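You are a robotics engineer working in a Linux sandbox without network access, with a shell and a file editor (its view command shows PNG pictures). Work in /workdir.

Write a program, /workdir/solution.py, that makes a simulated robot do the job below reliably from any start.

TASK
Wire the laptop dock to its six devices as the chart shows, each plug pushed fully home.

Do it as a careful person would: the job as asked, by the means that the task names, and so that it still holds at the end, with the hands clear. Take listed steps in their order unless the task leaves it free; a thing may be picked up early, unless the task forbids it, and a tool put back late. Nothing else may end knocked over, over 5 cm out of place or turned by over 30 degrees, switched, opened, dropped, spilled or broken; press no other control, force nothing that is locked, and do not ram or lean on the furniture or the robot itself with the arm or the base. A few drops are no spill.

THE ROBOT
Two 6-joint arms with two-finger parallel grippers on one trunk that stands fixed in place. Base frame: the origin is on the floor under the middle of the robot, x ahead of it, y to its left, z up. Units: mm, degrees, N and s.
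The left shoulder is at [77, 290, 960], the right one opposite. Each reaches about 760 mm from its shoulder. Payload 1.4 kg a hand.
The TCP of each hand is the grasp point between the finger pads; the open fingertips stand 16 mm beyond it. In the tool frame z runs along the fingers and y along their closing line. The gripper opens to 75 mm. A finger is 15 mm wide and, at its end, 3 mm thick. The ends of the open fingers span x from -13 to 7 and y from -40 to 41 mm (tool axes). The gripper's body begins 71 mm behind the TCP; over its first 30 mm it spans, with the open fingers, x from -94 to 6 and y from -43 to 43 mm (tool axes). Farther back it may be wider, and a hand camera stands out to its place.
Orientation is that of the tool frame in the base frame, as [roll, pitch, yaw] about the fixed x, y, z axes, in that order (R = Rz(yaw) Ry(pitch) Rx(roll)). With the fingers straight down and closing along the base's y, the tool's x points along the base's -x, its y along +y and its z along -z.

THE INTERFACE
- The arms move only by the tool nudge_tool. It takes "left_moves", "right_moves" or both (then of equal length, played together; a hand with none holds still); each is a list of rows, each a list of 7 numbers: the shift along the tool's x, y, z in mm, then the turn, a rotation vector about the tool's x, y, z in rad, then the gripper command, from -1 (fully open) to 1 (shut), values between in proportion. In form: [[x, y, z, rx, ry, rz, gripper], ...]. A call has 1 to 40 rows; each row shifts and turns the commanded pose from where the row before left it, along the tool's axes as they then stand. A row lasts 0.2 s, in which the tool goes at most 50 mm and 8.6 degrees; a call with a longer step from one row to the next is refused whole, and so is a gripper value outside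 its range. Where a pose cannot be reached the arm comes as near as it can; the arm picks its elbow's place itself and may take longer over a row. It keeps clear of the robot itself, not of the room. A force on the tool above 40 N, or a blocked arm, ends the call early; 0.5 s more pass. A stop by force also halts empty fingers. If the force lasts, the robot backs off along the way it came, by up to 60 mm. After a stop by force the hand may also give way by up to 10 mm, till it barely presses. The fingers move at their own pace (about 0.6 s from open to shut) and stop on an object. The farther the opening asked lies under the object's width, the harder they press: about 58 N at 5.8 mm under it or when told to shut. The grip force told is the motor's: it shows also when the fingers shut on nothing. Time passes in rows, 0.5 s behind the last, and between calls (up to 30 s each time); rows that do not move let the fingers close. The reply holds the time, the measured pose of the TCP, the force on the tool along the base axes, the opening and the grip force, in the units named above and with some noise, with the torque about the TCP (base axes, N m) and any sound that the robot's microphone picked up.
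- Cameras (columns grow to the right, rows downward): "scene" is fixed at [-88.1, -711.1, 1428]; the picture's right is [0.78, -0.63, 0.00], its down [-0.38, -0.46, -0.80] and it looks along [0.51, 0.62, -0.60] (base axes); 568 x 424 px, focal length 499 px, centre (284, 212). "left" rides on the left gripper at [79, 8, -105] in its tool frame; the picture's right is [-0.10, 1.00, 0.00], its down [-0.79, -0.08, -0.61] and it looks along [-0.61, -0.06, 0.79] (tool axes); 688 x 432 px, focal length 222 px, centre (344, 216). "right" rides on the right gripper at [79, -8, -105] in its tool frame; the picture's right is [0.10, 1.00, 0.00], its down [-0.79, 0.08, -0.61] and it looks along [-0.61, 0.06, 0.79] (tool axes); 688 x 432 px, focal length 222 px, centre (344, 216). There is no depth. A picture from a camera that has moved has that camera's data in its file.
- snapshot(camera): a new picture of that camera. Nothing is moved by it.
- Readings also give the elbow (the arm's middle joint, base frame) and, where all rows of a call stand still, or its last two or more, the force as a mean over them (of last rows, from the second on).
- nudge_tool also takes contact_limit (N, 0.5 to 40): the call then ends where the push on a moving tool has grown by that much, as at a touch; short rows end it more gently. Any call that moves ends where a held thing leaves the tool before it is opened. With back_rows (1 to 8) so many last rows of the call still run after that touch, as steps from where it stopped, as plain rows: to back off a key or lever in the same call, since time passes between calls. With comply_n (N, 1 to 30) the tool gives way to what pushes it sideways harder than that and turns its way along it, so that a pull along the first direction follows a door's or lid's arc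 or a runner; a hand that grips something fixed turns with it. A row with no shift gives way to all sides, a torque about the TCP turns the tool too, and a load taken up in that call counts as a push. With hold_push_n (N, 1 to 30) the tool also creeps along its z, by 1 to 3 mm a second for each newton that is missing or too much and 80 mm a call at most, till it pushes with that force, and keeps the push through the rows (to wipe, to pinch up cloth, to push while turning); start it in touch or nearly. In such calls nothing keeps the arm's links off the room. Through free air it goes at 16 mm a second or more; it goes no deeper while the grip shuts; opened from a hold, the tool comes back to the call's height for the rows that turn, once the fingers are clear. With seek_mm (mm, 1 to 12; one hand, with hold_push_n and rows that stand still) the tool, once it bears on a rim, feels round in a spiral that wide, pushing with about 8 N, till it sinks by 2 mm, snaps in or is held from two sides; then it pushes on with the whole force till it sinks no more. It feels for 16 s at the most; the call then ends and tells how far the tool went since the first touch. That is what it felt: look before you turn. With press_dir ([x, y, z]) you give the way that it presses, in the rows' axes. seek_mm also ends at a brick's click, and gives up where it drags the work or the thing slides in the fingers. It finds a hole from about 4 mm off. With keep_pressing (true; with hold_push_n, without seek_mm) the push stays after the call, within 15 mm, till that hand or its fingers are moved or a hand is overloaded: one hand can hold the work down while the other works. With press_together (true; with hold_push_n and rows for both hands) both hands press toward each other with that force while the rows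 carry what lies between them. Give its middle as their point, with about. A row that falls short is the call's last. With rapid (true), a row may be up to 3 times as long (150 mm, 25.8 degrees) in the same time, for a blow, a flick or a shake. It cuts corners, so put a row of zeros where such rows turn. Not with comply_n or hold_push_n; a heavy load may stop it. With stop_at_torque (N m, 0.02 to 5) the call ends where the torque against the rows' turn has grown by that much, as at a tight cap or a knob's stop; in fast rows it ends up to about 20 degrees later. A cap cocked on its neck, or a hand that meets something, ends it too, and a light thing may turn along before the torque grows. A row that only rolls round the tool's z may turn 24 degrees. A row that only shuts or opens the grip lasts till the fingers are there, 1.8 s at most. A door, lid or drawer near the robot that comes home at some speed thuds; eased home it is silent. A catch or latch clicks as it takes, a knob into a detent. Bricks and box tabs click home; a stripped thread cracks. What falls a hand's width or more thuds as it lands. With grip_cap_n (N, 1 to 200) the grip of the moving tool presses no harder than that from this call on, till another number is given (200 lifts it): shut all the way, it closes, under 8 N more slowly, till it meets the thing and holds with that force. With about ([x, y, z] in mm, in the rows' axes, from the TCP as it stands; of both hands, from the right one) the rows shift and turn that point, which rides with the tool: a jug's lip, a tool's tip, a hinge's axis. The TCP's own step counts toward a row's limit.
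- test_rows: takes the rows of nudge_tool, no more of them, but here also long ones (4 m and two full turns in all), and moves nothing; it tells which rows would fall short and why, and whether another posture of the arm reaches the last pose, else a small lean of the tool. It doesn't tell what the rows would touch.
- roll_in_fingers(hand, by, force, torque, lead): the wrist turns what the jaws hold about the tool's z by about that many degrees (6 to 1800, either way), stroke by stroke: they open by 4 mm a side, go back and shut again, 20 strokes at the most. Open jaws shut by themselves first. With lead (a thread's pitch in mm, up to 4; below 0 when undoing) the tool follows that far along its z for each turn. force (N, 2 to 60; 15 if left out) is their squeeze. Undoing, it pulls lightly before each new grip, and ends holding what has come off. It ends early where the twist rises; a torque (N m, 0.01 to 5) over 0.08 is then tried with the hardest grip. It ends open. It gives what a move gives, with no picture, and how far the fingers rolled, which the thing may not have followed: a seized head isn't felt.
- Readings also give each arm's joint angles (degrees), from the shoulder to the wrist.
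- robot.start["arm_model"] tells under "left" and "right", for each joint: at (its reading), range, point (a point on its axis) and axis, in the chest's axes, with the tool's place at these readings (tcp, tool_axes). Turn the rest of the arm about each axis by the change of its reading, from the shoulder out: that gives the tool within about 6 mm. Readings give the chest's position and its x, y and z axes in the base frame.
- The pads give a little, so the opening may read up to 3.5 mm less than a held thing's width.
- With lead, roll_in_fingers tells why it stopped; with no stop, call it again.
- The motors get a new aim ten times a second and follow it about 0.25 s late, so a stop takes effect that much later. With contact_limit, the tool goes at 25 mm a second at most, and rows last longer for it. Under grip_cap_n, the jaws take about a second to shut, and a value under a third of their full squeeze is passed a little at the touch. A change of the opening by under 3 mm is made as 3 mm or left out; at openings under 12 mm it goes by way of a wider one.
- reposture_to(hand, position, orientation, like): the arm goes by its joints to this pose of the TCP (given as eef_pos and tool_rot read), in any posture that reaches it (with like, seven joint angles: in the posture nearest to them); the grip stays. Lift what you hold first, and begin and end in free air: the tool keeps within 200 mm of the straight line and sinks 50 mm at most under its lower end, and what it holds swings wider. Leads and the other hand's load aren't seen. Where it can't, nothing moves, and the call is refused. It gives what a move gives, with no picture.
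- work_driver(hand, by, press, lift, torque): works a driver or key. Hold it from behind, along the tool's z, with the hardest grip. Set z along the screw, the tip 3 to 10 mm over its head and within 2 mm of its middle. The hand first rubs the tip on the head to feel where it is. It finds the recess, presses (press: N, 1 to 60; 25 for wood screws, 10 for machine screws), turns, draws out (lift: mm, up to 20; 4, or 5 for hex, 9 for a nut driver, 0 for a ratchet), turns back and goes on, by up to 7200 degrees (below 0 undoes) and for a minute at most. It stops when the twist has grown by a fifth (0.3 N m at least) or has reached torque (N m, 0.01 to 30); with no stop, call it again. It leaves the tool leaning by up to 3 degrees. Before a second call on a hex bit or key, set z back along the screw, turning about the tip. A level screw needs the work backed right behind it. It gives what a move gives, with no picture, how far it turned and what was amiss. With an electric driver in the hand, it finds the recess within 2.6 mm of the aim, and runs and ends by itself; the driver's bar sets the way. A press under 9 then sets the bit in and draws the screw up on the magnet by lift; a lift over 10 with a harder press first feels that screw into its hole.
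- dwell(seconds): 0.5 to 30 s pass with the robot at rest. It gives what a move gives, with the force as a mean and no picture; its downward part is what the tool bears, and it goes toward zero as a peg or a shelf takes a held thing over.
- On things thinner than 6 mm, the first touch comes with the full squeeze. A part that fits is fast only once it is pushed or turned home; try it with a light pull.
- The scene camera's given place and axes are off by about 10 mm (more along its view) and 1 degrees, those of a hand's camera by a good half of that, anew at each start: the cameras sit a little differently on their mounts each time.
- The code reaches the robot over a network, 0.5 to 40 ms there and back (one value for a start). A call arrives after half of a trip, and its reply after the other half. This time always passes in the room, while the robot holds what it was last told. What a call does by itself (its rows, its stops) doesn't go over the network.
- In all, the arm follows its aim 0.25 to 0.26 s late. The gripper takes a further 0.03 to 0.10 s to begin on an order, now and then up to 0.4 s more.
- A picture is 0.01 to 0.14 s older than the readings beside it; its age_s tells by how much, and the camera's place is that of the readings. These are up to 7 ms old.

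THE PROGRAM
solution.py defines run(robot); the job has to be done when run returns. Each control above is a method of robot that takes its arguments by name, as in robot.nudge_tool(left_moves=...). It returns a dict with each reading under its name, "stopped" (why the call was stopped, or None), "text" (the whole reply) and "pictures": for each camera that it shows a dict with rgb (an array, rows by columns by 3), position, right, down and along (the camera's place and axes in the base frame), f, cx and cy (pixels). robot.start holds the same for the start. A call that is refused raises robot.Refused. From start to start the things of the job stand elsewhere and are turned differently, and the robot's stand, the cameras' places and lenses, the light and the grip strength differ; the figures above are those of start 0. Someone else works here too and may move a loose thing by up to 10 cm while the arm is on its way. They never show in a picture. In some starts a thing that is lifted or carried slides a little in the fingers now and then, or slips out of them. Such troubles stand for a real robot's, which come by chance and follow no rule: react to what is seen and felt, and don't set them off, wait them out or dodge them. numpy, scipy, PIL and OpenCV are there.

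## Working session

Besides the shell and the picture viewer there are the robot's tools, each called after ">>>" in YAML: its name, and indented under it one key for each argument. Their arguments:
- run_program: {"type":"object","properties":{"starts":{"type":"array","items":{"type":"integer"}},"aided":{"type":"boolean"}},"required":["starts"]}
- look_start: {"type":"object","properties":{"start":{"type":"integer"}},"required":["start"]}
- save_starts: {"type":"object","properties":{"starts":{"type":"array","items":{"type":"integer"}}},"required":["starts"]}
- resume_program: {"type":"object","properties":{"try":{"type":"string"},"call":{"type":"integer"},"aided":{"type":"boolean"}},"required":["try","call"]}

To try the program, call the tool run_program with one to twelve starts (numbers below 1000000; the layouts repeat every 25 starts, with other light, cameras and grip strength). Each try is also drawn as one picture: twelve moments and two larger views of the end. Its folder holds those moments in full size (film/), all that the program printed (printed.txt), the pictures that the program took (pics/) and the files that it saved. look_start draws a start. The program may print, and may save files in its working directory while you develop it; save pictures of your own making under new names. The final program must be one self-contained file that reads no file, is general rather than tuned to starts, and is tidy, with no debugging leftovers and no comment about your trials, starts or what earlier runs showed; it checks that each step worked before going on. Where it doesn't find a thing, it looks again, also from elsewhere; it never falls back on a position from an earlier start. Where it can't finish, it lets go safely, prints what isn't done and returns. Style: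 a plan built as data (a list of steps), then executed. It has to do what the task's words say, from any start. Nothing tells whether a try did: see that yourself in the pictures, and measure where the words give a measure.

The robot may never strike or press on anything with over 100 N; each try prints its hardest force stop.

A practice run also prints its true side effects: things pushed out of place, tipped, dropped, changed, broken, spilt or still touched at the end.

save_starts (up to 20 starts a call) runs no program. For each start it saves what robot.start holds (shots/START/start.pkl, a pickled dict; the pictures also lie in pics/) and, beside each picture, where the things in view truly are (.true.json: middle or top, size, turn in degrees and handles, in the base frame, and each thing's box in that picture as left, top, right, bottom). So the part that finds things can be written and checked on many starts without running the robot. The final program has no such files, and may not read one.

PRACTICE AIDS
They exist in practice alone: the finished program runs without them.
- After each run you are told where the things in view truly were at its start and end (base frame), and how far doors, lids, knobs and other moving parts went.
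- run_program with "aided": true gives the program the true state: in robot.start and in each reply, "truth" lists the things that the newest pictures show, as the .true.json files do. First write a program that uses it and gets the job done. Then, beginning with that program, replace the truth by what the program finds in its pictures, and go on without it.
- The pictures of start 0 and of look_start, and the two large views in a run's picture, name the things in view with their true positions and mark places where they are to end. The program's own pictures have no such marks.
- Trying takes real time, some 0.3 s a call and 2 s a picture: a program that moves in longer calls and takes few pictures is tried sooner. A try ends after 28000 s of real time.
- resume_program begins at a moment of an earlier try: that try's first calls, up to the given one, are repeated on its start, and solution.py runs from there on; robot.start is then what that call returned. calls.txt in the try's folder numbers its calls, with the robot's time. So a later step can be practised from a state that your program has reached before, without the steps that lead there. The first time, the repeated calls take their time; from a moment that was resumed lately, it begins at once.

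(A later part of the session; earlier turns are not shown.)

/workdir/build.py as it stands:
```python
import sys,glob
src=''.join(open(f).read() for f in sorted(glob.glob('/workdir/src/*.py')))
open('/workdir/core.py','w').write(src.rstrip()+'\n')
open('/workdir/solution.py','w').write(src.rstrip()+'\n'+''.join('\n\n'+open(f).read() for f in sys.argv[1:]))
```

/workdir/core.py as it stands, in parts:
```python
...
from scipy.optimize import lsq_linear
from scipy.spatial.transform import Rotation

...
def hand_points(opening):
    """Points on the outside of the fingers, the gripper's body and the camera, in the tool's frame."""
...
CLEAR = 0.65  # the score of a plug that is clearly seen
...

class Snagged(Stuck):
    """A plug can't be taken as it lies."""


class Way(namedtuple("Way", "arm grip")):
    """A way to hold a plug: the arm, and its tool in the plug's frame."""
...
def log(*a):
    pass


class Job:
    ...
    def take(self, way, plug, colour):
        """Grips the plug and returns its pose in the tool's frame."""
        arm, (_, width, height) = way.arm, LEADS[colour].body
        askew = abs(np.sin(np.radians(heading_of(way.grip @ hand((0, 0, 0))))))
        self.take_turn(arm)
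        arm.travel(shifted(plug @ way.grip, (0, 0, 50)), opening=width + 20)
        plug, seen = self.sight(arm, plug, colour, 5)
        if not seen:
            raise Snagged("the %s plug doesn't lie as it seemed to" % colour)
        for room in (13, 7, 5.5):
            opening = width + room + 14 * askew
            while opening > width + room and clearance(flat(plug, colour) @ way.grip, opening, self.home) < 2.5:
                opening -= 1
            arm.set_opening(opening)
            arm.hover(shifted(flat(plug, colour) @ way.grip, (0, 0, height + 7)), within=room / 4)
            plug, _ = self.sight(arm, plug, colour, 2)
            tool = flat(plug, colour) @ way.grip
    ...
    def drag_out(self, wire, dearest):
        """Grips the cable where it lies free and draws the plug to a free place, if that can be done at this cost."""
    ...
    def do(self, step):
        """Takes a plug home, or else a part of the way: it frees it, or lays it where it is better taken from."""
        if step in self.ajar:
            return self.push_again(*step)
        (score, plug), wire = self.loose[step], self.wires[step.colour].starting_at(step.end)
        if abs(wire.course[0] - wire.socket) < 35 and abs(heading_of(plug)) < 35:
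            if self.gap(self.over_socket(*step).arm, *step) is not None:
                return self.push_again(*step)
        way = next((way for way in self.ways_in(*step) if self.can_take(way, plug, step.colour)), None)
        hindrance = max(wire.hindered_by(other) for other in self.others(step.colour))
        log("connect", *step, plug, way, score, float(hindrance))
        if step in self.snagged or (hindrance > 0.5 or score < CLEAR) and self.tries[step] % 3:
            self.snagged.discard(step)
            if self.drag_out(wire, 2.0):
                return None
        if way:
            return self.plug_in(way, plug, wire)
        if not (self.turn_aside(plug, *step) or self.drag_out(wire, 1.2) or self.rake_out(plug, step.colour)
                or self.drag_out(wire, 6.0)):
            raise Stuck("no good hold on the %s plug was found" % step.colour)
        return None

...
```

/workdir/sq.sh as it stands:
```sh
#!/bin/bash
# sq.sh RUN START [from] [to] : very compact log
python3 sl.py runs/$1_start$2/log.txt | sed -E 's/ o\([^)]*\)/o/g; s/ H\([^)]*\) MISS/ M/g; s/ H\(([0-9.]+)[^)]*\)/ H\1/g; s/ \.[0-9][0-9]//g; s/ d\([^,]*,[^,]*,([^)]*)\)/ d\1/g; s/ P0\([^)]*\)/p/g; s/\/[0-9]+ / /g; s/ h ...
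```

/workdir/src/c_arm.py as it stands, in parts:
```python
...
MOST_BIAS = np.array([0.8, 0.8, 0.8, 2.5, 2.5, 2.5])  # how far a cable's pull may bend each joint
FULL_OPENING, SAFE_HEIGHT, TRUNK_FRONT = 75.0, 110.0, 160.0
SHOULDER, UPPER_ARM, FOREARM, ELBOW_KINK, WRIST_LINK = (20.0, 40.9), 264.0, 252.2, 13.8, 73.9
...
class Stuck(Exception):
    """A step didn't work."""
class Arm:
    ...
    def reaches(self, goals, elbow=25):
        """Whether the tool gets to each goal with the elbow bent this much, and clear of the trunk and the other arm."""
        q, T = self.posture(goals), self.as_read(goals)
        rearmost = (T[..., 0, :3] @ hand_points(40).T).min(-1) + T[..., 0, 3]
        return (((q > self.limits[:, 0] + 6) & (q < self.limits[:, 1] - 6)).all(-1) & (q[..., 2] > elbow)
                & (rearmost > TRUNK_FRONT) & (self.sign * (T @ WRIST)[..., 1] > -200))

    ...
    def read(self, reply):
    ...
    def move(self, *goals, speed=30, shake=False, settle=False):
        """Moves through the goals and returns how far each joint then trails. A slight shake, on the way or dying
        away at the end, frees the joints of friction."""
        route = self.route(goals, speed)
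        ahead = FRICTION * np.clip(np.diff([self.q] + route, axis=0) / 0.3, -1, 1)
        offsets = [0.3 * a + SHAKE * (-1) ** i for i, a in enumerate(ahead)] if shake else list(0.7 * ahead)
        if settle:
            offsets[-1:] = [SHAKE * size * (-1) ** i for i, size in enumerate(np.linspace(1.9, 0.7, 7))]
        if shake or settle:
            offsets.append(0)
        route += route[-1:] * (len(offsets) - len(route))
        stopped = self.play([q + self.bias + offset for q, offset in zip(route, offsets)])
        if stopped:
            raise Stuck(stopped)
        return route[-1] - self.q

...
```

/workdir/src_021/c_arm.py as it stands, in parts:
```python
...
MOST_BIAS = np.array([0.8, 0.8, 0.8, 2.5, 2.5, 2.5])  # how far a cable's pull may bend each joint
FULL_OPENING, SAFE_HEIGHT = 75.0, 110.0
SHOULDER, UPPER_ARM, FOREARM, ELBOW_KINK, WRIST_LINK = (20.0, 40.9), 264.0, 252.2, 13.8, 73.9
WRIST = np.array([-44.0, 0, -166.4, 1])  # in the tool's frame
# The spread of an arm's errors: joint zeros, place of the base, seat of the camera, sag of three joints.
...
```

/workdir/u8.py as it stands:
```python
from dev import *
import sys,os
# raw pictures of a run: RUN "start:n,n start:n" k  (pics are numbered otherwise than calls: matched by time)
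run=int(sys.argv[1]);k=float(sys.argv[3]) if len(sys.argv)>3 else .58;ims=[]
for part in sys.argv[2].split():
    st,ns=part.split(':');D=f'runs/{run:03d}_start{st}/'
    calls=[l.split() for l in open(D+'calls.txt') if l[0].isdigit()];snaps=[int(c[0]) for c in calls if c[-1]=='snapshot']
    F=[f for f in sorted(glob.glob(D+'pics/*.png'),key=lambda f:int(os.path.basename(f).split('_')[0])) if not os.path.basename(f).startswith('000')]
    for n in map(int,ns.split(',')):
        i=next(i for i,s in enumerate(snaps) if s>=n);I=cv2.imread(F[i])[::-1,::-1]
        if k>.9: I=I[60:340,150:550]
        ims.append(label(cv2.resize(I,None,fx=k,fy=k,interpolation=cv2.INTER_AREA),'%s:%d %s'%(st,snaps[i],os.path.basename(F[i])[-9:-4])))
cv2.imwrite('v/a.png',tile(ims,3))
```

```bash
cd /workdir && python3 - <<'E'
s=open('src/c_arm.py').read()
s=s.replace('''        rearmost = (T[..., 0, :3] @ hand_points(40).T).min(-1) + T[..., 0, 3]
''','''        x, z = (T[..., axis, :3] @ HAND_CORNERS.T + T[..., axis, 3:] for axis in (0, 2))
''')
s=s.replace("(rearmost > TRUNK_FRONT)","(x > np.interp(z, *TRUNK)).all(-1)")
s=s.replace("FULL_OPENING, SAFE_HEIGHT, TRUNK_FRONT = 75.0, 110.0, 160.0","""FULL_OPENING, SAFE_HEIGHT = 75.0, 110.0
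TRUNK = (885, 910), (165, 110)  # heights in the base frame, and how far ahead the hand has to keep there
HAND_CORNERS = hand_points(0)[ConvexHull(hand_points(0)).vertices]""")
open('src/c_arm.py','w').write(s)
s=open('src/a_geometry.py').read()
s=s.replace("from scipy.spatial.transform","from scipy.spatial import ConvexHull\nfrom scipy.spatial.transform")
open('src/a_geometry.py','w').write(s)
s=open('src/d_job.py').read()
s=s.replace('''class Snagged(Stuck):
    """A plug can't be taken as it lies."""


''','')
s=s.replace("raise Snagged(","raise Stuck(")
s=s.replace('''        if step in self.snagged or (hindrance > 0.5 or score < CLEAR) and self.tries[step] % 3:
            self.snagged.discard(step)
            if self.drag_out(wire, 2.0):
                return None
        if way:''','''        if step in self.snagged or (hindrance > 0.5 or score < CLEAR) and self.tries[step] % 3:
            self.snagged.discard(step)
            if self.drag_out(wire, 2.0):
                return None
        if way:''')
open('src/d_job.py','w').write(s)
E
grep -n "nagged" src/*.py; python3 build.py xdev.py; python3 -c "
import core;print(len(core.HAND_CORNERS))"
```

```text
src/d_job.py:38:        self.home, self.ajar, self.snagged = set(), set(), set()  # snagged: the fingers didn't get round its plug
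src/d_job.py:469:        if step in self.snagged or (hindrance > 0.5 or score < CLEAR) and self.tries[step] % 3:
src/d_job.py:470:            self.snagged.discard(step)
src/d_job.py:530:                if isinstance(trouble, Snagged):
src/d_job.py:531:                    self.snagged.add(step)
18
```

```bash
cd /workdir && python3 - <<'E'
s=open('src/d_job.py').read()
s=s.replace('''        if step in self.snagged or (hindrance > 0.5 or score < CLEAR) and self.tries[step] % 3:
            self.snagged.discard(step)
            if self.drag_out(wire, 2.0):
                return None
''','''        if step in self.snagged or (hindrance > 0.5 or score < CLEAR) and self.tries[step] % 3:
            if self.drag_out(wire, 2.0):
                return self.snagged.discard(step)
''')
s=s.replace('''                if isinstance(trouble, Snagged):
                    self.snagged.add(step)
''','''                if not self.load and step not in self.ajar:
                    self.snagged ^= {step}  # where the plug wasn't got, try its cable, and the other way round
''')
s=s.replace("set(), set(), set()  # snagged: the fingers didn't get round its plug","set(), set(), set()")
open('src/d_job.py','w').write(s)
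E
python3 build.py xdev.py
```

```text
(no output)
```

>>> run_program:
  starts: [11,6,7,9,17,23,16,18,1,3,10,15]

```text
start 11: the program ran to its end; ended at 692 s after 461 calls; force stops 0; side effects: none; picture: runs/026_start11/film.png
truly, at the start (base frame, mm): black lead middle [273.0, 229.0, 743.0]; black plug middle [295.0, 414.0, 745.0], turned -7.0 degrees; black plug middle [250.0, 44.0, 745.0], turned 173.0 degrees; yellow lead middle [366.0, -207.0, 744.0]; yellow plug middle [393.0, -22.0, 746.0], turned -7.0 degrees; yellow plug middle [334.0, -391.0, 746.0], turned 167.0 degrees; blue lead middle [418.0, 289.0, 743.0]; blue plug middle [442.0, 475.0, 744.0], turned -7.0 degrees; blue plug middle [395.0, 104.0, 744.0], turned 173.0 degrees; white lead middle [391.0, -150.0, 743.0]; white plug middle [426.0, 34.0, 744.0], turned -10.0 degrees; white plug middle [376.0, -337.0, 744.0], turned -178.0 degrees; red lead middle [336.0, 299.0, 743.0]; red plug middle [317.0, 484.0, 745.0], turned 6.0 degrees; red plug middle [356.0, 114.0, 745.0], turned -174.0 degrees; green lead middle [339.0, -228.0, 743.0]
truly, at the end (base frame, mm): black lead middle [367.0, 257.0, 760.0]; black plug middle [446.0, 375.0, 771.0], turned -90.0 degrees; black plug middle [446.0, 132.0, 771.0], turned -91.0 degrees; yellow lead middle [359.0, 179.0, 755.0]; yellow plug middle [449.0, 292.0, 771.0], turned -90.0 degrees; yellow plug middle [449.0, 87.0, 771.0], turned -89.0 degrees; blue lead middle [377.0, 157.0, 757.0]; blue plug middle [447.0, 205.0, 771.0], turned -91.0 degrees; blue plug middle [447.0, 42.0, 771.0], turned -90.0 degrees; white lead middle [395.0, -112.0, 759.0]; white plug middle [447.0, -2.0, 770.0], turned -90.0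 degrees; white plug middle [446.0, -165.0, 772.0], turned -91.0 degrees; red lead middle [357.0, -140.0, 755.0]; red plug middle [446.0, -48.0, 771.0], turned -90.0 degrees; red plug middle [446.0, -250.0, 771.0], turned -91.0 degrees; green lead middle [368.0, -210.0, 755.0]

start 6: the program ran to its end; ended at 1037 s after 661 calls; force stops 0; side effects: none; picture: runs/026_start6/film.png
truly, at the start (base frame, mm): black lead middle [418.0, 172.0, 748.0]; black plug middle [438.0, 356.0, 746.0], turned -5.0 degrees; black plug middle [406.0, -15.0, 745.0], turned 176.0 degrees; yellow lead middle [481.0, -270.0, 743.0]; yellow plug middle [490.0, -81.0, 746.0], turned -3.0 degrees; yellow plug middle [472.0, -460.0, 746.0], turned 177.0 degrees; blue lead middle [448.0, 114.0, 743.0]; blue plug middle [439.0, 302.0, 744.0], turned 3.0 degrees; blue plug middle [454.0, -72.0, 744.0], turned -178.0 degrees; white lead middle [447.0, -377.0, 743.0]; white plug middle [439.0, -190.0, 744.0], turned 3.0 degrees; white plug middle [459.0, -563.0, 744.0], turned -176.0 degrees; red lead middle [396.0, 57.0, 743.0]; red plug middle [462.0, 230.0, 746.0], turned -22.0 degrees; red plug middle [333.0, -117.0, 745.0], turned 160.0 degrees; green lead middle [347.0, -331.0, 743.0]
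truly, at the end (base frame, mm): black lead middle [418.0, 110.0, 762.0]; black plug middle [496.0, 225.0, 771.0], turned -89.0 degrees; black plug middle [496.0, -17.0, 771.0], turned -91.0 degrees; yellow lead middle [408.0, 44.0, 757.0]; yellow plug middle [499.0, 142.0, 771.0], turned -90.0 degrees; yellow plug middle [499.0, -63.0, 771.0], turned -90.0 degrees; blue lead middle [412.0, -2.0, 757.0]; blue plug middle [497.0, 55.0, 771.0], turned -91.0 degrees; blue plug middle [497.0, -108.0, 771.0], turned -90.0 degrees; white lead middle [409.0, -240.0, 757.0]; white plug middle [497.0, -153.0, 771.0], turned -90.0 degrees; white plug middle [496.0, -316.0, 771.0], turned -88.0 degrees; red lead middle [411.0, -281.0, 758.0]; red plug middle [496.0, -197.0, 771.0], turned -90.0 degrees; red plug middle [495.0, -400.0, 771.0], turned -92.0 degrees; green lead middle [418.0, -360.0, 757.0]

start 7: the program ran to its end; ended at 1224 s after 754 calls; force stops 0; side effects: none; picture: runs/026_start7/film.png
truly, at the start (base frame, mm): black lead middle [340.0, 217.0, 743.0]; black plug middle [318.0, 403.0, 745.0], turned 7.0 degrees; black plug middle [361.0, 33.0, 745.0], turned -173.0 degrees; yellow lead middle [434.0, -343.0, 743.0]; yellow plug middle [429.0, -153.0, 746.0], turned 10.0 degrees; yellow plug middle [403.0, -529.0, 746.0], turned 168.0 degrees; blue lead middle [445.0, 87.0, 743.0]; blue plug middle [417.0, 271.0, 744.0], turned 9.0 degrees; blue plug middle [462.0, -98.0, 744.0], turned -179.0 degrees; white lead middle [494.0, -188.0, 743.0]; white plug middle [500.0, -1.0, 744.0], turned 1.0 degrees; white plug middle [486.0, -375.0, 744.0], turned 179.0 degrees; red lead middle [384.0, 137.0, 743.0]; red plug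 middle [393.0, 323.0, 745.0], turned -3.0 degrees; red plug middle [375.0, -49.0, 745.0], turned 177.0 degrees; green lead middle [330.0, -311.0, 743.0]
truly, at the end (base frame, mm): black lead middle [416.0, 158.0, 761.0]; black plug middle [496.0, 275.0, 771.0], turned -91.0 degrees; black plug middle [496.0, 33.0, 771.0], turned -91.0 degrees; yellow lead middle [408.0, 93.0, 755.0]; yellow plug middle [499.0, 192.0, 771.0], turned -91.0 degrees; yellow plug middle [499.0, -12.0, 771.0], turned -90.0 degrees; blue lead middle [403.0, 37.0, 755.0]; blue plug middle [497.0, 105.0, 771.0], turned -90.0 degrees; blue plug middle [496.0, -58.0, 771.0], turned -89.0 degrees; white lead middle [406.0, -168.0, 754.0]; white plug middle [496.0, -103.0, 771.0], turned -91.0 degrees; white plug middle [497.0, -265.0, 771.0], turned -90.0 degrees; red lead middle [408.0, -239.0, 755.0]; red plug middle [496.0, -148.0, 771.0], turned -89.0 degrees; red plug middle [496.0, -350.0, 771.0], turned -91.0 degrees; green lead middle [429.0, -294.0, 760.0]

start 9: the program ran to its end; ended at 862 s after 581 calls; force stops 1, the hardest at 40 N; side effects: none; picture: runs/026_start9/film.png
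truly, at the start (base frame, mm): black lead middle [248.0, 71.0, 748.0]; black plug middle [255.0, 257.0, 745.0], turned 2.0 degrees; black plug middle [268.0, -115.0, 745.0], turned -178.0 degrees; yellow lead middle [349.0, -304.0, 743.0]; yellow plug middle [345.0, -115.0, 746.0], turned 1.0 degrees; yellow plug middle [353.0, -494.0, 746.0], turned -179.0 degrees; blue lead middle [408.0, 201.0, 743.0]; blue plug middle [475.0, 374.0, 744.0], turned -19.0 degrees; blue plug middle [356.0, 20.0, 744.0], turned 161.0 degrees; white lead middle [375.0, -246.0, 745.0]; white plug middle [416.0, -72.0, 744.0], turned -20.0 degrees; white plug middle [288.0, -384.0, 744.0], turned 118.0 degrees; red lead middle [291.0, 146.0, 743.0]; red plug middle [320.0, 330.0, 745.0], turned -9.0 degrees; red plug middle [261.0, -38.0, 745.0], turned 171.0 degrees; green lead middle [394.0, -325.0, 745.0]
truly, at the end (base frame, mm): black lead middle [365.0, 147.0, 762.0]; black plug middle [446.0, 275.0, 771.0], turned -90.0 degrees; black plug middle [446.0, 32.0, 771.0], turned -90.0 degrees; yellow lead middle [363.0, 101.0, 760.0]; yellow plug middle [449.0, 192.0, 771.0], turned -91.0 degrees; yellow plug middle [449.0, -12.0, 771.0], turned -91.0 degrees; blue lead middle [356.0, 44.0, 757.0]; blue plug middle [447.0, 105.0, 771.0], turned -90.0 degrees; blue plug middle [447.0, -58.0, 771.0], turned -91.0 degrees; white lead middle [364.0, -193.0, 758.0]; white plug middle [446.0, -102.0, 771.0], turned -91.0 degrees; white plug middle [447.0, -265.0, 771.0], turned -90.0 degrees; red lead middle [355.0, -238.0, 760.0]; red plug middle [445.0, -148.0, 772.0], turned -90.0 degrees; red plug middle [444.0, -349.0, 771.0], turned -93.0 degrees; green lead middle [380.0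, -302.0, 758.0]

start 17: the program ran to its end; ended at 1210 s after 752 calls; force stops 0; side effects: none; picture: runs/026_start17/film.png
truly, at the start (base frame, mm): black lead middle [445.0, 119.0, 743.0]; black plug middle [395.0, 298.0, 745.0], turned 15.0 degrees; black plug middle [494.0, -60.0, 745.0], turned -164.0 degrees; yellow lead middle [462.0, -312.0, 744.0]; yellow plug middle [414.0, -132.0, 746.0], turned 10.0 degrees; yellow plug middle [494.0, -494.0, 746.0], turned -178.0 degrees; blue lead middle [519.0, 68.0, 743.0]; blue plug middle [519.0, 255.0, 744.0], turned 0.0 degrees; blue plug middle [518.0, -119.0, 744.0], turned 180.0 degrees; white lead middle [513.0, -163.0, 743.0]; white plug middle [511.0, 24.0, 744.0], turned 2.0 degrees; white plug middle [515.0, -349.0, 744.0], turned -179.0 degrees; red lead middle [450.0, 230.0, 743.0]; red plug middle [455.0, 416.0, 745.0], turned -2.0 degrees; red plug middle [442.0, 44.0, 746.0], turned 176.0 degrees; green lead middle [495.0, -368.0, 744.0]
truly, at the end (base frame, mm): black lead middle [473.0, 204.0, 759.0]; black plug middle [546.0, 325.0, 771.0], turned -89.0 degrees; black plug middle [546.0, 82.0, 771.0], turned -90.0 degrees; yellow lead middle [458.0, 140.0, 755.0]; yellow plug middle [549.0, 242.0, 771.0], turned -89.0 degrees; yellow plug middle [549.0, 37.0, 771.0], turned -90.0 degrees; blue lead middle [488.0, 80.0, 754.0]; blue plug middle [547.0, 155.0, 771.0], turned -91.0 degrees; blue plug middle [547.0, -8.0, 771.0], turned -89.0 degrees; white lead middle [462.0, -110.0, 754.0]; white plug middle [547.0, -53.0, 771.0], turned -91.0 degrees; white plug middle [547.0, -215.0, 771.0], turned -90.0 degrees; red lead middle [469.0, -175.0, 757.0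]; red plug middle [545.0, -97.0, 771.0], turned -91.0 degrees; red plug middle [546.0, -300.0, 771.0], turned -91.0 degrees; green lead middle [474.0, -254.0, 758.0]

start 23: the program ran to its end; ended at 1715 s after 1179 calls; force stops 6, the hardest at 40 N; side effects: none; picture: runs/026_start23/film.png
truly, at the start (base frame, mm): black lead middle [482.0, 153.0, 743.0]; black plug middle [486.0, 339.0, 745.0], turned 4.0 degrees; black plug middle [511.0, -33.0, 745.0], turned -176.0 degrees; yellow lead middle [468.0, -415.0, 743.0]; yellow plug middle [430.0, -230.0, 746.0], turned 12.0 degrees; yellow plug middle [506.0, -601.0, 746.0], turned -168.0 degrees; blue lead middle [516.0, -72.0, 743.0]; blue plug middle [509.0, 115.0, 744.0], turned 2.0 degrees; blue plug middle [523.0, -259.0, 744.0], turned -178.0 degrees; white lead middle [521.0, -319.0, 743.0]; white plug middle [512.0, -132.0, 744.0], turned 3.0 degrees; white plug middle [531.0, -506.0, 744.0], turned -177.0 degrees; red lead middle [384.0, 16.0, 743.0]; red plug middle [411.0, 201.0, 745.0], turned -8.0 degrees; red plug middle [358.0, -168.0, 745.0], turned 172.0 degrees; green lead middle [378.0, -464.0, 743.0]
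truly, at the end (base frame, mm): black lead middle [465.0, 52.0, 757.0]; black plug middle [546.0, 175.0, 771.0], turned -89.0 degrees; black plug middle [546.0, -67.0, 771.0], turned -91.0 degrees; yellow lead middle [459.0, -1.0, 753.0]; yellow plug middle [549.0, 92.0, 771.0], turned -90.0 degrees; yellow plug middle [549.0, -112.0, 771.0], turned -91.0 degrees; blue lead middle [488.0, -90.0, 750.0]; blue plug middle [547.0, 5.0, 771.0], turned -91.0 degrees; blue plug middle [546.0, -158.0, 770.0], turned -89.0 degrees; white lead middle [468.0, -258.0, 755.0]; white plug middle [546.0, -202.0, 771.0], turned -92.0 degrees; white plug middle [546.0, -365.0, 771.0], turned -89.0 degrees; red lead middle [457.0, -341.0, 759.0]; red plug middle [546.0, -248.0, 772.0], turned -90.0 degrees; red plug middle [545.0, -450.0, 771.0], turned -91.0 degrees; green lead middle [468.0, -410.0, 758.0]
Not done: the blue lead isn't home in the backup drive (the blue plug doesn't lie as it seemed to).

start 16: the program ran to its end; ended at 888 s after 569 calls; force stops 0; side effects: none; picture: runs/026_start16/film.png
truly, at the start (base frame, mm): black lead middle [290.0, 257.0, 743.0]; black plug middle [281.0, 443.0, 745.0], turned 3.0 degrees; black plug middle [300.0, 71.0, 745.0], turned -177.0 degrees; yellow lead middle [431.0, -334.0, 743.0]; yellow plug middle [425.0, -145.0, 746.0], turned 2.0 degrees; yellow plug middle [437.0, -523.0, 746.0], turned -178.0 degrees; blue lead middle [401.0, 144.0, 743.0]; blue plug middle [425.0, 329.0, 744.0], turned -5.0 degrees; blue plug middle [391.0, -43.0, 744.0], turned 175.0 degrees; white lead middle [250.0, -176.0, 743.0]; white plug middle [243.0, 11.0, 744.0], turned 2.0 degrees; white plug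 middle [258.0, -362.0, 744.0], turned -178.0 degrees; red lead middle [408.0, 232.0, 743.0]; red plug middle [395.0, 418.0, 745.0], turned 4.0 degrees; red plug middle [421.0, 47.0, 745.0], turned -176.0 degrees; green lead middle [323.0, -263.0, 743.0]
truly, at the end (base frame, mm): black lead middle [365.0, 202.0, 757.0]; black plug middle [446.0, 325.0, 771.0], turned -90.0 degrees; black plug middle [446.0, 83.0, 771.0], turned -90.0 degrees; yellow lead middle [364.0, 153.0, 762.0]; yellow plug middle [449.0, 242.0, 771.0], turned -91.0 degrees; yellow plug middle [449.0, 38.0, 771.0], turned -90.0 degrees; blue lead middle [351.0, 74.0, 755.0]; blue plug middle [447.0, 155.0, 771.0], turned -89.0 degrees; blue plug middle [447.0, -7.0, 770.0], turned -90.0 degrees; white lead middle [352.0, -125.0, 757.0]; white plug middle [447.0, -52.0, 771.0], turned -90.0 degrees; white plug middle [447.0, -215.0, 771.0], turned -90.0 degrees; red lead middle [359.0, -187.0, 755.0]; red plug middle [446.0, -98.0, 771.0], turned -90.0 degrees; red plug middle [445.0, -300.0, 771.0], turned -89.0 degrees; green lead middle [368.0, -260.0, 757.0]

start 18: the program ran to its end; ended at 770 s after 499 calls; force stops 0; side effects: none; picture: runs/026_start18/film.png
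truly, at the start (base frame, mm): black lead middle [387.0, 195.0, 743.0]; black plug middle [335.0, 373.0, 745.0], turned 16.0 degrees; black plug middle [438.0, 16.0, 745.0], turned -164.0 degrees; yellow lead middle [377.0, -353.0, 744.0]; yellow plug middle [432.0, -173.0, 746.0], turned -22.0 degrees; yellow plug middle [334.0, -537.0, 746.0], turned 167.0 degrees; blue lead middle [246.0, 14.0, 743.0]; blue plug middle [244.0, 201.0, 744.0], turned 1.0 degrees; blue plug middle [248.0, -173.0, 744.0], turned -179.0 degrees; white lead middle [389.0, -266.0, 744.0]; white plug middle [448.0, -89.0, 744.0], turned -14.0 degrees; white plug middle [303.0, -430.0, 744.0], turned 146.0 degrees; red lead middle [308.0, 74.0, 743.0]; red plug middle [307.0, 260.0, 745.0], turned 0.0 degrees; red plug middle [309.0, -112.0, 745.0], turned -180.0 degrees; green lead middle [328.0, -378.0, 743.0]
truly, at the end (base frame, mm): black lead middle [368.0, 108.0, 754.0]; black plug middle [446.0, 225.0, 770.0], turned -90.0 degrees; black plug middle [446.0, -18.0, 771.0], turned -91.0 degrees; yellow lead middle [358.0, 41.0, 754.0]; yellow plug middle [449.0, 142.0, 771.0], turned -90.0 degrees; yellow plug middle [449.0, -62.0, 771.0], turned -90.0 degrees; blue lead middle [352.0, -16.0, 755.0]; blue plug middle [446.0, 55.0, 770.0], turned -91.0 degrees; blue plug middle [447.0, -108.0, 771.0], turned -90.0 degrees; white lead middle [364.0, -240.0, 757.0]; white plug middle [447.0, -153.0, 771.0], turned -91.0 degrees; white plug middle [446.0, -316.0, 771.0], turned -88.0 degrees; red lead middle [357.0, -291.0, 755.0]; red plug middle [446.0, -198.0, 771.0], turned -90.0 degrees; red plug middle [446.0, -400.0, 771.0], turned -91.0 degrees; green lead middle [368.0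, -357.0, 755.0]

start 1: the program ran to its end; ended at 849 s after 546 calls; force stops 0; side effects: none; picture: runs/026_start1/film.png
truly, at the start (base frame, mm): black lead middle [439.0, 255.0, 743.0]; black plug middle [380.0, 431.0, 745.0], turned 18.0 degrees; black plug middle [497.0, 78.0, 745.0], turned -162.0 degrees; yellow lead middle [379.0, -366.0, 743.0]; yellow plug middle [379.0, -177.0, 746.0], turned 0.0 degrees; yellow plug middle [379.0, -556.0, 746.0], turned -180.0 degrees; blue lead middle [431.0, 110.0, 743.0]; blue plug middle [431.0, 297.0, 745.0], turned 0.0 degrees; blue plug middle [430.0, -77.0, 744.0], turned 180.0 degrees; white lead middle [420.0, -338.0, 743.0]; white plug middle [419.0, -151.0, 744.0], turned 0.0 degrees; white plug middle [421.0, -525.0, 744.0], turned -180.0 degrees; red lead middle [329.0, 136.0, 743.0]; red plug middle [348.0, 321.0, 745.0], turned -6.0 degrees; red plug middle [310.0, -49.0, 745.0], turned 174.0 degrees; green lead middle [334.0, -335.0, 743.0]
truly, at the end (base frame, mm): black lead middle [432.0, 151.0, 757.0]; black plug middle [496.0, 275.0, 771.0], turned -91.0 degrees; black plug middle [496.0, 32.0, 771.0], turned -89.0 degrees; yellow lead middle [412.0, 76.0, 757.0]; yellow plug middle [499.0, 191.0, 771.0], turned -89.0 degrees; yellow plug middle [499.0, -13.0, 771.0], turned -90.0 degrees; blue lead middle [422.0, 53.0, 754.0]; blue plug middle [497.0, 105.0, 771.0], turned -91.0 degrees; blue plug middle [497.0, -58.0, 771.0], turned -91.0 degrees; white lead middle [405.0, -179.0, 756.0]; white plug middle [497.0, -103.0, 771.0], turned -91.0 degrees; white plug middle [496.0, -265.0, 771.0], turned -89.0 degrees; red lead middle [406.0, -241.0, 761.0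]; red plug middle [496.0, -148.0, 771.0], turned -89.0 degrees; red plug middle [496.0, -350.0, 771.0], turned -91.0 degrees; green lead middle [417.0, -310.0, 759.0]

start 3: the program ran to its end; ended at 1969 s after 1225 calls; force stops 0; side effects: none; picture: runs/026_start3/film.png
truly, at the start (base frame, mm): black lead middle [431.0, 98.0, 744.0]; black plug middle [473.0, 281.0, 745.0], turned -11.0 degrees; black plug middle [372.0, -78.0, 745.0], turned 159.0 degrees; yellow lead middle [462.0, -441.0, 746.0]; yellow plug middle [444.0, -255.0, 746.0], turned 5.0 degrees; yellow plug middle [480.0, -627.0, 746.0], turned -177.0 degrees; blue lead middle [509.0, -11.0, 743.0]; blue plug middle [480.0, 174.0, 744.0], turned 9.0 degrees; blue plug middle [538.0, -196.0, 744.0], turned -171.0 degrees; white lead middle [460.0, -382.0, 744.0]; white plug middle [460.0, -197.0, 744.0], turned 0.0 degrees; white plug middle [447.0, -565.0, 744.0], turned 174.0 degrees; red lead middle [409.0, 48.0, 743.0]; red plug middle [405.0, 233.0, 745.0], turned 1.0 degrees; red plug middle [413.0, -138.0, 745.0], turned -179.0 degrees; green lead middle [469.0, -491.0, 747.0]
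truly, at the end (base frame, mm): black lead middle [468.0, 52.0, 754.0]; black plug middle [546.0, 174.0, 771.0], turned -89.0 degrees; black plug middle [546.0, -68.0, 771.0], turned -90.0 degrees; yellow lead middle [476.0, -3.0, 768.0]; yellow plug middle [549.0, 92.0, 771.0], turned 88.0 degrees; yellow plug middle [549.0, -113.0, 771.0], turned 90.0 degrees; blue lead middle [473.0, -48.0, 759.0]; blue plug middle [547.0, 5.0, 771.0], turned -91.0 degrees; blue plug middle [547.0, -157.0, 771.0], turned -91.0 degrees; white lead middle [459.0, -269.0, 756.0]; white plug middle [547.0, -203.0, 771.0], turned -92.0 degrees; white plug middle [546.0, -365.0, 771.0], turned -90.0 degrees; red lead middle [469.0, -327.0, 761.0]; red plug middle [546.0, -248.0, 771.0], turned -91.0 degrees; red plug middle [545.0, -450.0, 771.0], turned -92.0 degrees; green lead middle [468.0, -409.0, 755.0]

start 10: the program ran to its end; ended at 781 s after 505 calls; force stops 1, the hardest at 40 N; side effects: none; picture: runs/026_start10/film.png
truly, at the start (base frame, mm): black lead middle [378.0, 265.0, 743.0]; black plug middle [359.0, 450.0, 745.0], turned 6.0 degrees; black plug middle [395.0, 79.0, 745.0], turned -174.0 degrees; yellow lead middle [497.0, -271.0, 744.0]; yellow plug middle [505.0, -95.0, 746.0], turned -19.0 degrees; yellow plug middle [532.0, -453.0, 746.0], turned -175.0 degrees; blue lead middle [511.0, 272.0, 743.0]; blue plug middle [536.0, 458.0, 744.0], turned -8.0 degrees; blue plug middle [486.0, 87.0, 744.0], turned 172.0 degrees; white lead middle [496.0, -205.0, 744.0]; white plug middle [477.0, -20.0, 744.0], turned 4.0 degrees; white plug middle [526.0, -390.0, 749.0], turned -170.0 degrees; red lead middle [442.0, 229.0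, 743.0]; red plug middle [436.0, 415.0, 745.0], turned 2.0 degrees; red plug middle [447.0, 43.0, 745.0], turned -178.0 degrees; green lead middle [400.0, -221.0, 743.0]
truly, at the end (base frame, mm): black lead middle [464.0, 253.0, 760.0]; black plug middle [546.0, 375.0, 771.0], turned -90.0 degrees; black plug middle [546.0, 132.0, 771.0], turned -91.0 degrees; yellow lead middle [475.0, 164.0, 764.0]; yellow plug middle [549.0, 291.0, 771.0], turned -89.0 degrees; yellow plug middle [549.0, 87.0, 771.0], turned -88.0 degrees; blue lead middle [461.0, 147.0, 755.0]; blue plug middle [547.0, 205.0, 771.0], turned -90.0 degrees; blue plug middle [547.0, 42.0, 770.0], turned -90.0 degrees; white lead middle [491.0, -34.0, 771.0]; white plug middle [547.0, -2.0, 771.0], turned -91.0 degrees; white plug middle [546.0, -165.0, 771.0], turned -93.0 degrees; red lead middle [459.0, -132.0, 755.0]; red plug middle [546.0, -48.0, 771.0], turned -90.0 degrees; red plug middle [545.0, -250.0, 771.0], turned -93.0 degrees; green lead middle [472.0, -206.0, 759.0]

start 15: the program ran to its end; ended at 710 s after 472 calls; force stops 0; side effects: none; picture: runs/026_start15/film.png
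truly, at the start (base frame, mm): black lead middle [274.0, 205.0, 743.0]; black plug middle [290.0, 390.0, 745.0], turned -5.0 degrees; black plug middle [257.0, 19.0, 745.0], turned 175.0 degrees; yellow lead middle [420.0, -200.0, 743.0]; yellow plug middle [425.0, -11.0, 746.0], turned -3.0 degrees; yellow plug middle [412.0, -388.0, 746.0], turned 178.0 degrees; blue lead middle [433.0, 309.0, 743.0]; blue plug middle [443.0, 496.0, 744.0], turned -3.0 degrees; blue plug middle [423.0, 123.0, 744.0], turned 177.0 degrees; white lead middle [414.0, -260.0, 744.0]; white plug middle [449.0, -77.0, 744.0], turned -3.0 degrees; white plug middle [355.0, -438.0, 744.0], turned 161.0 degrees; red lead middle [317.0, 238.0, 743.0]; red plug middle [327.0, 424.0, 745.0], turned -3.0 degrees; red plug middle [307.0, 53.0, 745.0], turned 177.0 degrees; green lead middle [277.0, -239.0, 743.0]
truly, at the end (base frame, mm): black lead middle [369.0, 257.0, 762.0]; black plug middle [446.0, 375.0, 772.0], turned -90.0 degrees; black plug middle [446.0, 132.0, 771.0], turned -90.0 degrees; yellow lead middle [359.0, 180.0, 756.0]; yellow plug middle [449.0, 292.0, 771.0], turned -90.0 degrees; yellow plug middle [449.0, 87.0, 771.0], turned -89.0 degrees; blue lead middle [386.0, 161.0, 758.0]; blue plug middle [447.0, 205.0, 771.0], turned -90.0 degrees; blue plug middle [447.0, 42.0, 771.0], turned -91.0 degrees; white lead middle [358.0, -82.0, 755.0]; white plug middle [447.0, -2.0, 771.0], turned -91.0 degrees; white plug middle [447.0, -165.0, 771.0], turned -89.0 degrees; red lead middle [363.0, -135.0, 760.0]; red plug middle [446.0, -48.0, 771.0], turned -90.0 degrees; red plug middle [444.0, -250.0, 771.0], turned -89.0 degrees; green lead middle [368.0, -209.0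, 758.0]
```

```bash
cd /workdir; cat > st.py <<'E'
import sys,glob,re,collections
run=int(sys.argv[1]);C=collections.Counter()
for d in sorted(glob.glob('runs/%03d_*'%run),key=lambda d:int(d.split('start')[1])):
    L=open(d+'/log.txt').read();c=collections.Counter()
    for m in re.findall(r'\] stuck (.*)',L): c[re.sub(r'\b(black|yellow|blue|white|red|green|left|right) |(dock|router|screen|speaker|card reader|backup drive|power supply).*|the |;.*','',m)[:34]]+=1
    C+=c
    print(d[9:],'steps',L.count('=== STEP'),'drag',L.count('] drag'),'aside',L.count('] aside'),'rake',L.count('] rake'),'miss',L.count('] missed'),'pop',L.count('pop'),'leant',L.count('leant'),{k:v for k,v in c.items() if "snap" not in k})
print(C)
E
python3 st.py 26; ./sq.sh 026 23 1 99 230
```

```text
start1 steps 17 drag 3 aside 2 rake 0 miss 2 pop 0 leant 0 {"fingers didn't close on cable alon": 1}
start3 steps 37 drag 13 aside 5 rake 0 miss 40 pop 0 leant 0 {"fingers didn't close on cable alon": 4, "fingers didn't close on plug alone": 1, "plug doesn't find its hole": 4}
start6 steps 24 drag 8 aside 2 rake 1 miss 1 pop 0 leant 0 {"fingers didn't close on cable alon": 4}
start7 steps 27 drag 11 aside 2 rake 1 miss 2 pop 0 leant 24 {"fingers didn't close on cable alon": 3, 'stopped in row 4 (hand): arm was b': 3, 'something keeps plug off its socke': 1}
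start9 steps 20 drag 3 aside 2 rake 0 miss 1 pop 0 leant 0 {}
start10 steps 17 drag 3 aside 2 rake 0 miss 0 pop 0 leant 0 {}
start11 steps 14 drag 1 aside 1 rake 0 miss 1 pop 0 leant 0 {}
start15 steps 15 drag 1 aside 2 rake 0 miss 2 pop 0 leant 0 {}
start16 steps 19 drag 6 aside 1 rake 0 miss 2 pop 0 leant 0 {}
start17 steps 25 drag 7 aside 4 rake 0 miss 2 pop 0 leant 0 {"fingers didn't close on plug alone": 2}
start18 steps 16 drag 2 aside 1 rake 1 miss 2 pop 0 leant 0 {}
start23 steps 40 drag 4 aside 2 rake 4 miss 4 pop 0 leant 0 {'plug slipped out of fingers': 1, 'no good hold on plug was found': 2, "fingers didn't close on cable alon": 2, "plug doesn't lie as it seemed to": 1}
Counter({"plug didn't snap into ": 19, "fingers didn't close on cable alon": 14, "plug doesn't find its hole": 4, "fingers didn't close on plug alone": 3, 'stopped in row 4 (hand): arm was b': 3, 'no good hold on plug was found': 2, 'something keeps plug off its socke': 1, 'plug slipped out of fingers': 1, "plug doesn't lie as it seemed to": 1})
 S4 PLAN yel>V whi>d blu>d bla>d gre>d yel>d whi>V red>V red>d blu>V gre>V bla>V
[25 34s] yellow router: @(-125,-44,98) N sc1.3 hi0.0 ASIDE(-100,184,45) d0.7 s-0.30 S4
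[47 72s] white dock: @(-44,56,92) R sc1.2 hi0.0 d-0.5 s-1.00 v-57 H0.83oooo P13(-8.5)p Mooo P13(-7.)p Mo P13(-4.9)p !snap P22(-1.) G(1.00 0.3) S4
[89 140s] yellow router: @(-105,176,56) L sc1.3 hi0.0 d-1.4 s-0.50 v-79 H0.90oooooo P13(-10.7) !snap P22(-6.7) G(0.84 -0.2) S4
[121 190s] blue dock: @(-32,-89,-85) R sc1.1 hi0.0 d-0.1 s-0.60 v-53 H1.00ooooo P13(-5.5) !snap P22(-0.3) G(0.75 0.3) S4
[152 238s] green dock: @(-163,-89,86) R sc1.4 hi0.0 d0.8 s-1.10 v-99 H0.00 H0.00oo P13(-5.) P22(-1.6) !B P29(-1.3) G(0.65 -2.3) <stuck the green plug didn't snap into the dock>
[176 277s] green dock: G(0.50 -1.4) !snap P22(1.6) G(0.61 -0.1) S4
[196 301s] yellow dock: @(-126,-39,-81) R sc1.0 hi0.4 d1.1 s-0.50 v-86 H0.86oooooo P13(-15.5)p Moooooo P13(-6.8) P22(-6.3) !snap P29(0.3) G(0.81 -0.) S4
[239 372s] black power supply: @(-68,533,86) L sc1.0 hi0.0 d-1.3 s-0.60 v-66 H0.54ooo P13(-4.6)p P22(-3.6) !snapB P29(0.9) G(0.81 1.3) S4
[273 425s] blue backup drive: @(-47,299,90) N sc1.0 hi1.0 DRAG(-48,225 by -40,-5 c1.25) CAB(2.30) S4
[292 459s] black dock: @(-30,147,-33) R sc1.1 hi0.0 d0.7 s-0.90 v-52 H0.79o P13(-3.8) !snap P22(0.7) G(0.71 0.5) S4
[319 500s] blue backup drive: @(-60,293,82) R sc1.0 hi1.0 DRAG(-72,220 by -8,-39 c0.95) CAB(2.30) S4
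[336 529s] blue backup drive: @(-65,260,66) L sc1.1 hi1.0 d-0.5 s-0.60 v-65 H1.00oo P13(-5.2)p P22(-2.5) !snap P29(-0.1) G(0.66 0.9) S4
[367 577s] white card reader: @(-32,-263,-62) R sc1.4 hi0.0 d0. s-1.00 v-53 H1.00oooo P13(-8.9)p Moo P13(-5.5)p !snap P22(-0.8) G(0.93 0.6) S4
[404 636s] red screen: @(-198,-1,-97) N sc1.2 hi0.0 ASIDE(-160,11,-60) d1.5 s-0.50 S4
[426 671s] red screen: @(-161,2,-65) R sc1.3 hi0.0 d2.2 s-0.80 v-98 H1.00oo P13(-4.)p !snap P22(0.5) G(0.84 0.3) S4
[456 718s] red dock: @(-179,32,103) R sc1.3 hi0.0 d1.5 s-0.80 v-104 H0.66oooooo P13(-5.6)p !snap P22(-0.7) G(0.89 0.6) S4
[491 775s] green speaker: @(-177,-406,-97) R sc1.4 hi0.0 d2.7 s-1.40 v-104 H0.75oo P13(-0.) !snap P22(5.1) G(0.63 0.2) G(0.65 0.1) G(0.98 0.3) G(0.95 0.5) G(0.56 0.) G(0.84 0.5) G(1.00 0.) G(0.76 0.4) G(0.80 -0.2) G(0.82 0.5) G(0.
[536 837s] yellow router: G(0.80 -8.5) P22(-7.5) P29(-7.) !B P33(-7.2) !F 40 N >
[558 866s] yellow router: G(0.87 -7.8) P22(-7.3) P29(-6.9) !B P33(-7.3) !B P36(-7.2) !F 40 N >
[580 894s] yellow router: G(0.89 -6.9) P22(-6.4) P29(-5.9) !B P33(-6.3) !B P36(-6.2) !B P36(-6.1) G(0.87 -5.5) <stuck the yellow plug didn't snap into the router>
[602 922s] yellow router: G(0.79 -7.6) P22(-7.) P29(-6.9) !B P33(-6.9) !B P36(-6.8) !B P36(-6.8) G(0.94 -4.6) <stuck the yellow plug didn't snap into the router>
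[624 950s] yellow router: G(0.90 -7.8) <stuck the yellow plug slipped out of the fingers>
[632 959s] black power supply: G(0.72 -3.2) P22(-2.7) !B P29(-3.1) !B P33(-2.8) !B P36(-1.3) !F 40 N >
[656 990s] black power supply: G(0.79 -2.8) P22(-2.7) !B P29(-2.9) !B P33(-2.8) !B P36(-0.9) !F 40 N >
[680 1020s] black power supply: G(0.69 5.6) P22(5.8) !B P29(5.5) !B P33(5.5) !B P36(5.6) !B P36(5.6) G(0.74 -1.2) <stuck the black plug didn't snap into the power supply>
[704 1050s] black power supply: G(0.78 -2.8) P22(-2.5) !B P29(-2.6) !B P33(-2.1) !B P36(-2.3) !B P36(-2.1) G(0.82 -1.1) <stuck the black plug didn't snap into the power supply>
[729 1081s] black power supply: G(0.85 -3.4) P22(-3.2) !B P29(-3.3) !B P33(-3.8) !B P36(-2.1) !B P36(-1.9) G(0.75 -0.9) <stuck the black plug didn't snap into the power supply>
[753 1110s] black power supply: G(0.88 -3.2) P22(-3.) !B P29(-3.2) !B P33(-3.3) !B P36(-1.9) !F 40 N >
[777 1140s] black power supply: G(0.84 -2.7) P22(-2.7) !B P29(-2.6) !B P33(-2.6) !B P36(-2.9) !B P36(-2.2) G(0.69 -0.6) <stuck the black plug didn't snap into the power supply>
[801 1170s] black power supply: G(0.82 -2.8) P22(-2.5) !B P29(-3.) !B P33(-2.8) !B P36(-2.2) !B P36(-1.) G(0.69 -0.4) S4 S12
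[850 1232s] blue backup drive: @(-63,-2,-118) N sc0.7 hi1.0 <stuck no good hold on the blue plug was found> S4 S12
[877 1270s] blue backup drive: @(-63,-2,-118) N sc0.7 hi1.0 <stuck no good hold on the blue plug was found> S4 S12
[904 1307s] blue backup drive: @(-62,-2,-118) N sc0.7 hi1.0 DRAG(-106,143 by -11,38 c4.10) CAB(0.00) <stuck the fingers didn't close on the blue cable alone> S4
[921 1336s] blue backup drive: @(-22,36,-12) N sc0.9 hi0.8 <rake [-1.3 -2.2 11.3] [-6.2 -1.   7.6]> S4 S12
[957 1391s] blue backup drive: @(-62,-2,-118) N sc0.7 hi1.0 DRAG(-85,102 by -76,-87 c4.10) CAB(0.00) <stuck the fingers didn't close on the blue cable alone> S4 S12
[993 1444s] blue backup drive: @(-34,37,48) N sc0.7 hi1.0 <rake [-3.5 -2.4 10.3] [-7.8 -0.7  8.8]> S4 S12
[1029 1499s] blue backup drive: @(-68,323,-1) L sc0.0 hi1.0 <stuck the blue plug doesn't lie as it seemed to> S4 S12
[1059 1540s] blue backup drive: @(-36,37,50) N sc0.7 hi1.0 <rake [-0.2 -2.8 10.9] [-6.6 -0.2  7. ]> S4 S12
[1095 1594s] blue backup drive: @(-34,36,36) N sc0.7 hi1.0 <rake [-1.9 -1.7  9.5] [-5.2 -0.3  7.3]> S4 S12
[1130 1648s] yellow router: G(0.86 -0.3) G(0.83 -0.5) P22(0.1) P29(0.2) !B P33(-0.1) !B P36(-0.1) !F 40 N 
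```

```bash
cd /workdir && grep "gap" runs/026_start23/log.txt | awk -F'[][ ]' '$2>=100 && $2<=122 || $2>=505 && $2<=560 || $2>=632 && $2<=660 || $2>1130' | sed -E 's/\(.*\) share/sh/' | cut -c1-170; python3 u8.py 26 "23:112,531,534,538,634,1132" 0.62
```

```text
[112 179s] gap yellow sh 0.84/59 d [-0.2 -1.2  0.2  0.4  0.3  1.9] board 0.78/211 [-2.3  0.1 -0.   0.4 -0.1 -0.5] open 20.9 
[511 808s] gap green sh 0.63/34 d [ 0.2  0.2 -0.   0.1 -0.   0.1] board 0.74/100 [-1.   0.5 -0.4 -0.  -0.1 -0.2] open 18.6 
[513 810s] gap green sh 0.65/35 d [ 0.1  0.5  0.   0.1 -0.  -0.2] board 0.73/96 [ 1.  -0.3  0.5  0.1  0.1 -0.2] open 18.6 
[515 812s] gap red sh 0.98/85 d [ 0.3  0.3 -0.1  0.   0.6 -1.4] board 0.74/129 [ 0.5 -0.2  0.3  0.1  0.  -0. ] open 30.7 
[517 814s] gap white sh 0.95/56 d [ 0.5 -0.1  0.1 -0.2  0.2  0.3] board 0.79/150 [ 1.2 -0.1  0.2  0.2  0.  -0. ] open 22.6 
[519 816s] gap green sh 0.56/30 d [ 0.   0.5  0.   0.   0.  -0.2] board 0.81/186 [ 0.1 -0.1  0.4  0.2  0.   0.1] open 19.7 
[521 818s] gap red sh 0.84/72 d [ 0.5 -0.   0.1 -0.4  0.3 -0.3] board 0.76/191 [-1.4 -0.2  0.4  0.2 -0.1  0.2] open 30.7 
[523 820s] gap white sh 1.00/58 d [ 0.   0.2  0.1 -0.1 -0.1  0.1] board 0.80/192 [-1.4 -0.2  0.4  0.1 -0.   0.3] open 22.6 
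[525 822s] gap blue sh 0.76/52 d [ 0.4 -0.   0.1 -0.2  0.1 -0.4] board 0.79/193 [-0.7 -0.   0.6  0.1 -0.1  0.3] open 25.8 
[527 824s] gap yellow sh 0.80/56 d [-0.2 -0.1  0.1 -0.3  0.1 -0. ] board 0.81/204 [-0.8  0.3  0.4  0.1  0.   0.3] open 22.6 
[529 826s] gap black sh 0.82/56 d [ 0.5  0.3 -0.1  0.2  0.1 -0.5] board 0.86/198 [-0.5  0.2  0.2  0.1  0.1  0.3] open 19.7 
[532 832s] gap blue sh 0.78/54 d [-13.7   2.   -0.1  -0.2   0.   -1.5] board 0.61/105 [ 1.  -5.3 -0.8  1.4  0.1  0.2] open 25.5 
[534 835s] gap yellow sh 0.81/57 d [-8.6  0.2 -0.1 -0.   0.1  0.5] board 0.54/92 [ 0.  -2.8  0.1  0.8  0.1 -0.1] open 22.3 
[536 837s] gap black sh 0.69/47 d [-3.6  0.4 -0.1 -0.2 -0.   0.4] board 0.57/88 [-0.2 -1.3  0.5  0.4  0.3 -0.3] open 19.4 
[538 839s] gap yellow sh 0.80/56 d [-8.5  0.7 -0.1 -0.1  0.1 -0.5] board 0.56/96 [ 0.4 -2.9  0.2  0.8  0.2 -0.1] open 23.5 
[557 864s] gap yellow sh 0.90/63 d [-4.9 -1.   0.   0.1  0.2  0.9] board 0.59/99 [-0.7 -1.4 -0.2  0.5 -0.1 -0.1] open 21.8 
[560 867s] gap yellow sh 0.87/61 d [-7.8  1.1 -0.1 -0.4 -0.  -0.1] board 0.57/98 [ 0.3 -2.9  0.4  0.8  0.2 -0.1] open 23.8 
[634 961s] gap black sh 0.72/49 d [-3.2  0.3 -0.1 -0.2 -0.1  0.2] board 0.52/90 [-0.1 -1.1  0.4  0.5  0.3 -0.3] open 20.9 
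[655 988s] gap black sh 0.63/43 d [-1.2 -1.4  0.1 -0.   0.   0.9] board 0.50/86 [ 0.1  0.1 -1.2  0.3  0.  -0.3] open 18.6 
[658 991s] gap black sh 0.79/54 d [-2.8  0.4 -0.1 -0.2 -0.1 -0.3] board 0.55/95 [-0.2 -1.2  0.6  0.4  0.3 -0.3] open 20.3 
[1133 1655s] gap yellow sh 0.86/60 d [-0.3 -1.1  0.  -0.1  0.2  0.8] board 0.64/122 [-2.   0.4  1.7  0.1 -0.1 -0.2] open 22.9 
[1135 1657s] gap yellow sh 0.83/58 d [-0.5 -0.8  0.2  0.4  0.3  1.8] board 0.64/123 [-0.9 -0.   1.3  0.2  0.2 -0.2] open 22.9 
[1154 1682s] gap yellow sh 0.93/65 d [ 0.2 -0.5  0.1  0.5  0.2  0.8] board 0.65/124 [-1.3  1.1  0.1 -0.  -0.2 -0.2] open 21.8 
[1157 1688s] gap green sh 0.72/39 d [-0.  -0.  -0.1  0.1 -0.   0.4] board 0.72/97 [ 0.9 -0.1  0.4  0.1  0.1 -0.1] open 20.0 
[1159 1690s] gap red sh 0.94/81 d [ 0.3  0.3 -0.  -0.1  0.9 -0.3] board 0.73/129 [ 1.  -0.1  0.6  0.1  0.1 -0.1] open 31.0 
[1161 1692s] gap white sh 0.92/54 d [-0.   0.   0.1 -0.   0.1  0.1] board 0.79/149 [ 0.9 -0.2  0.2  0.2  0.1  0. ] open 22.0 
[1163 1694s] gap green sh 0.60/33 d [-0.   0.5  0.   0.  -0.  -0. ] board 0.80/185 [-0.6 -0.1 -0.2  0.2  0.   0.2] open 19.1 
[1165 1696s] gap red sh 0.81/70 d [ 0.5  0.1  0.1 -0.2  0.4  0.2] board 0.75/195 [-1.  -0.1 -0.1  0.1 -0.   0.2] open 31.0 
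[1167 1698s] gap white sh 0.80/47 d [ 0.1  0.2  0.1 -0.  -0.1 -0.2] board 0.78/199 [-1.  -0.2  0.3  0.1  0.   0.2] open 22.0 
[1169 1700s] gap blue sh 0.75/51 d [-0.7 -0.4  0.  -0.1 -0.   0.5] board 0.75/199 [-0.6  0.   0.1  0.1  0.   0.2] open 24.9 
[1171 1702s] gap yellow sh 0.96/67 d [-0.9 -0.1  0.1 -0.2  0.1 -0.2] board 0.75/206 [-0.6  0.1  0.   0.1  0.   0.3] open 24.9 
[1173 1704s] gap black sh 0.62/42 d [-0.5  0.6  0.   0.1  0.  -0.8] board 0.77/201 [-0.6  0.1  0.2  0.1  0.1  0.3] open 20.0 
[1176 1710s] gap yellow sh 0.73/51 d [ 0.1 -0.2  0.1  0.1  0.1 -0.1] board 0.67/126 [ 0.1 -0.1  0.8  0.3  0.2 -0.2] open 21.8 
[1178 1712s] gap black sh 0.87/59 d [ 0.8 -0.3 -0.1 -0.3 -0.   0.8] board 0.64/98 [ 0.1  0.8  0.7 -0.   0.3 -0.2] open 21.8 
```

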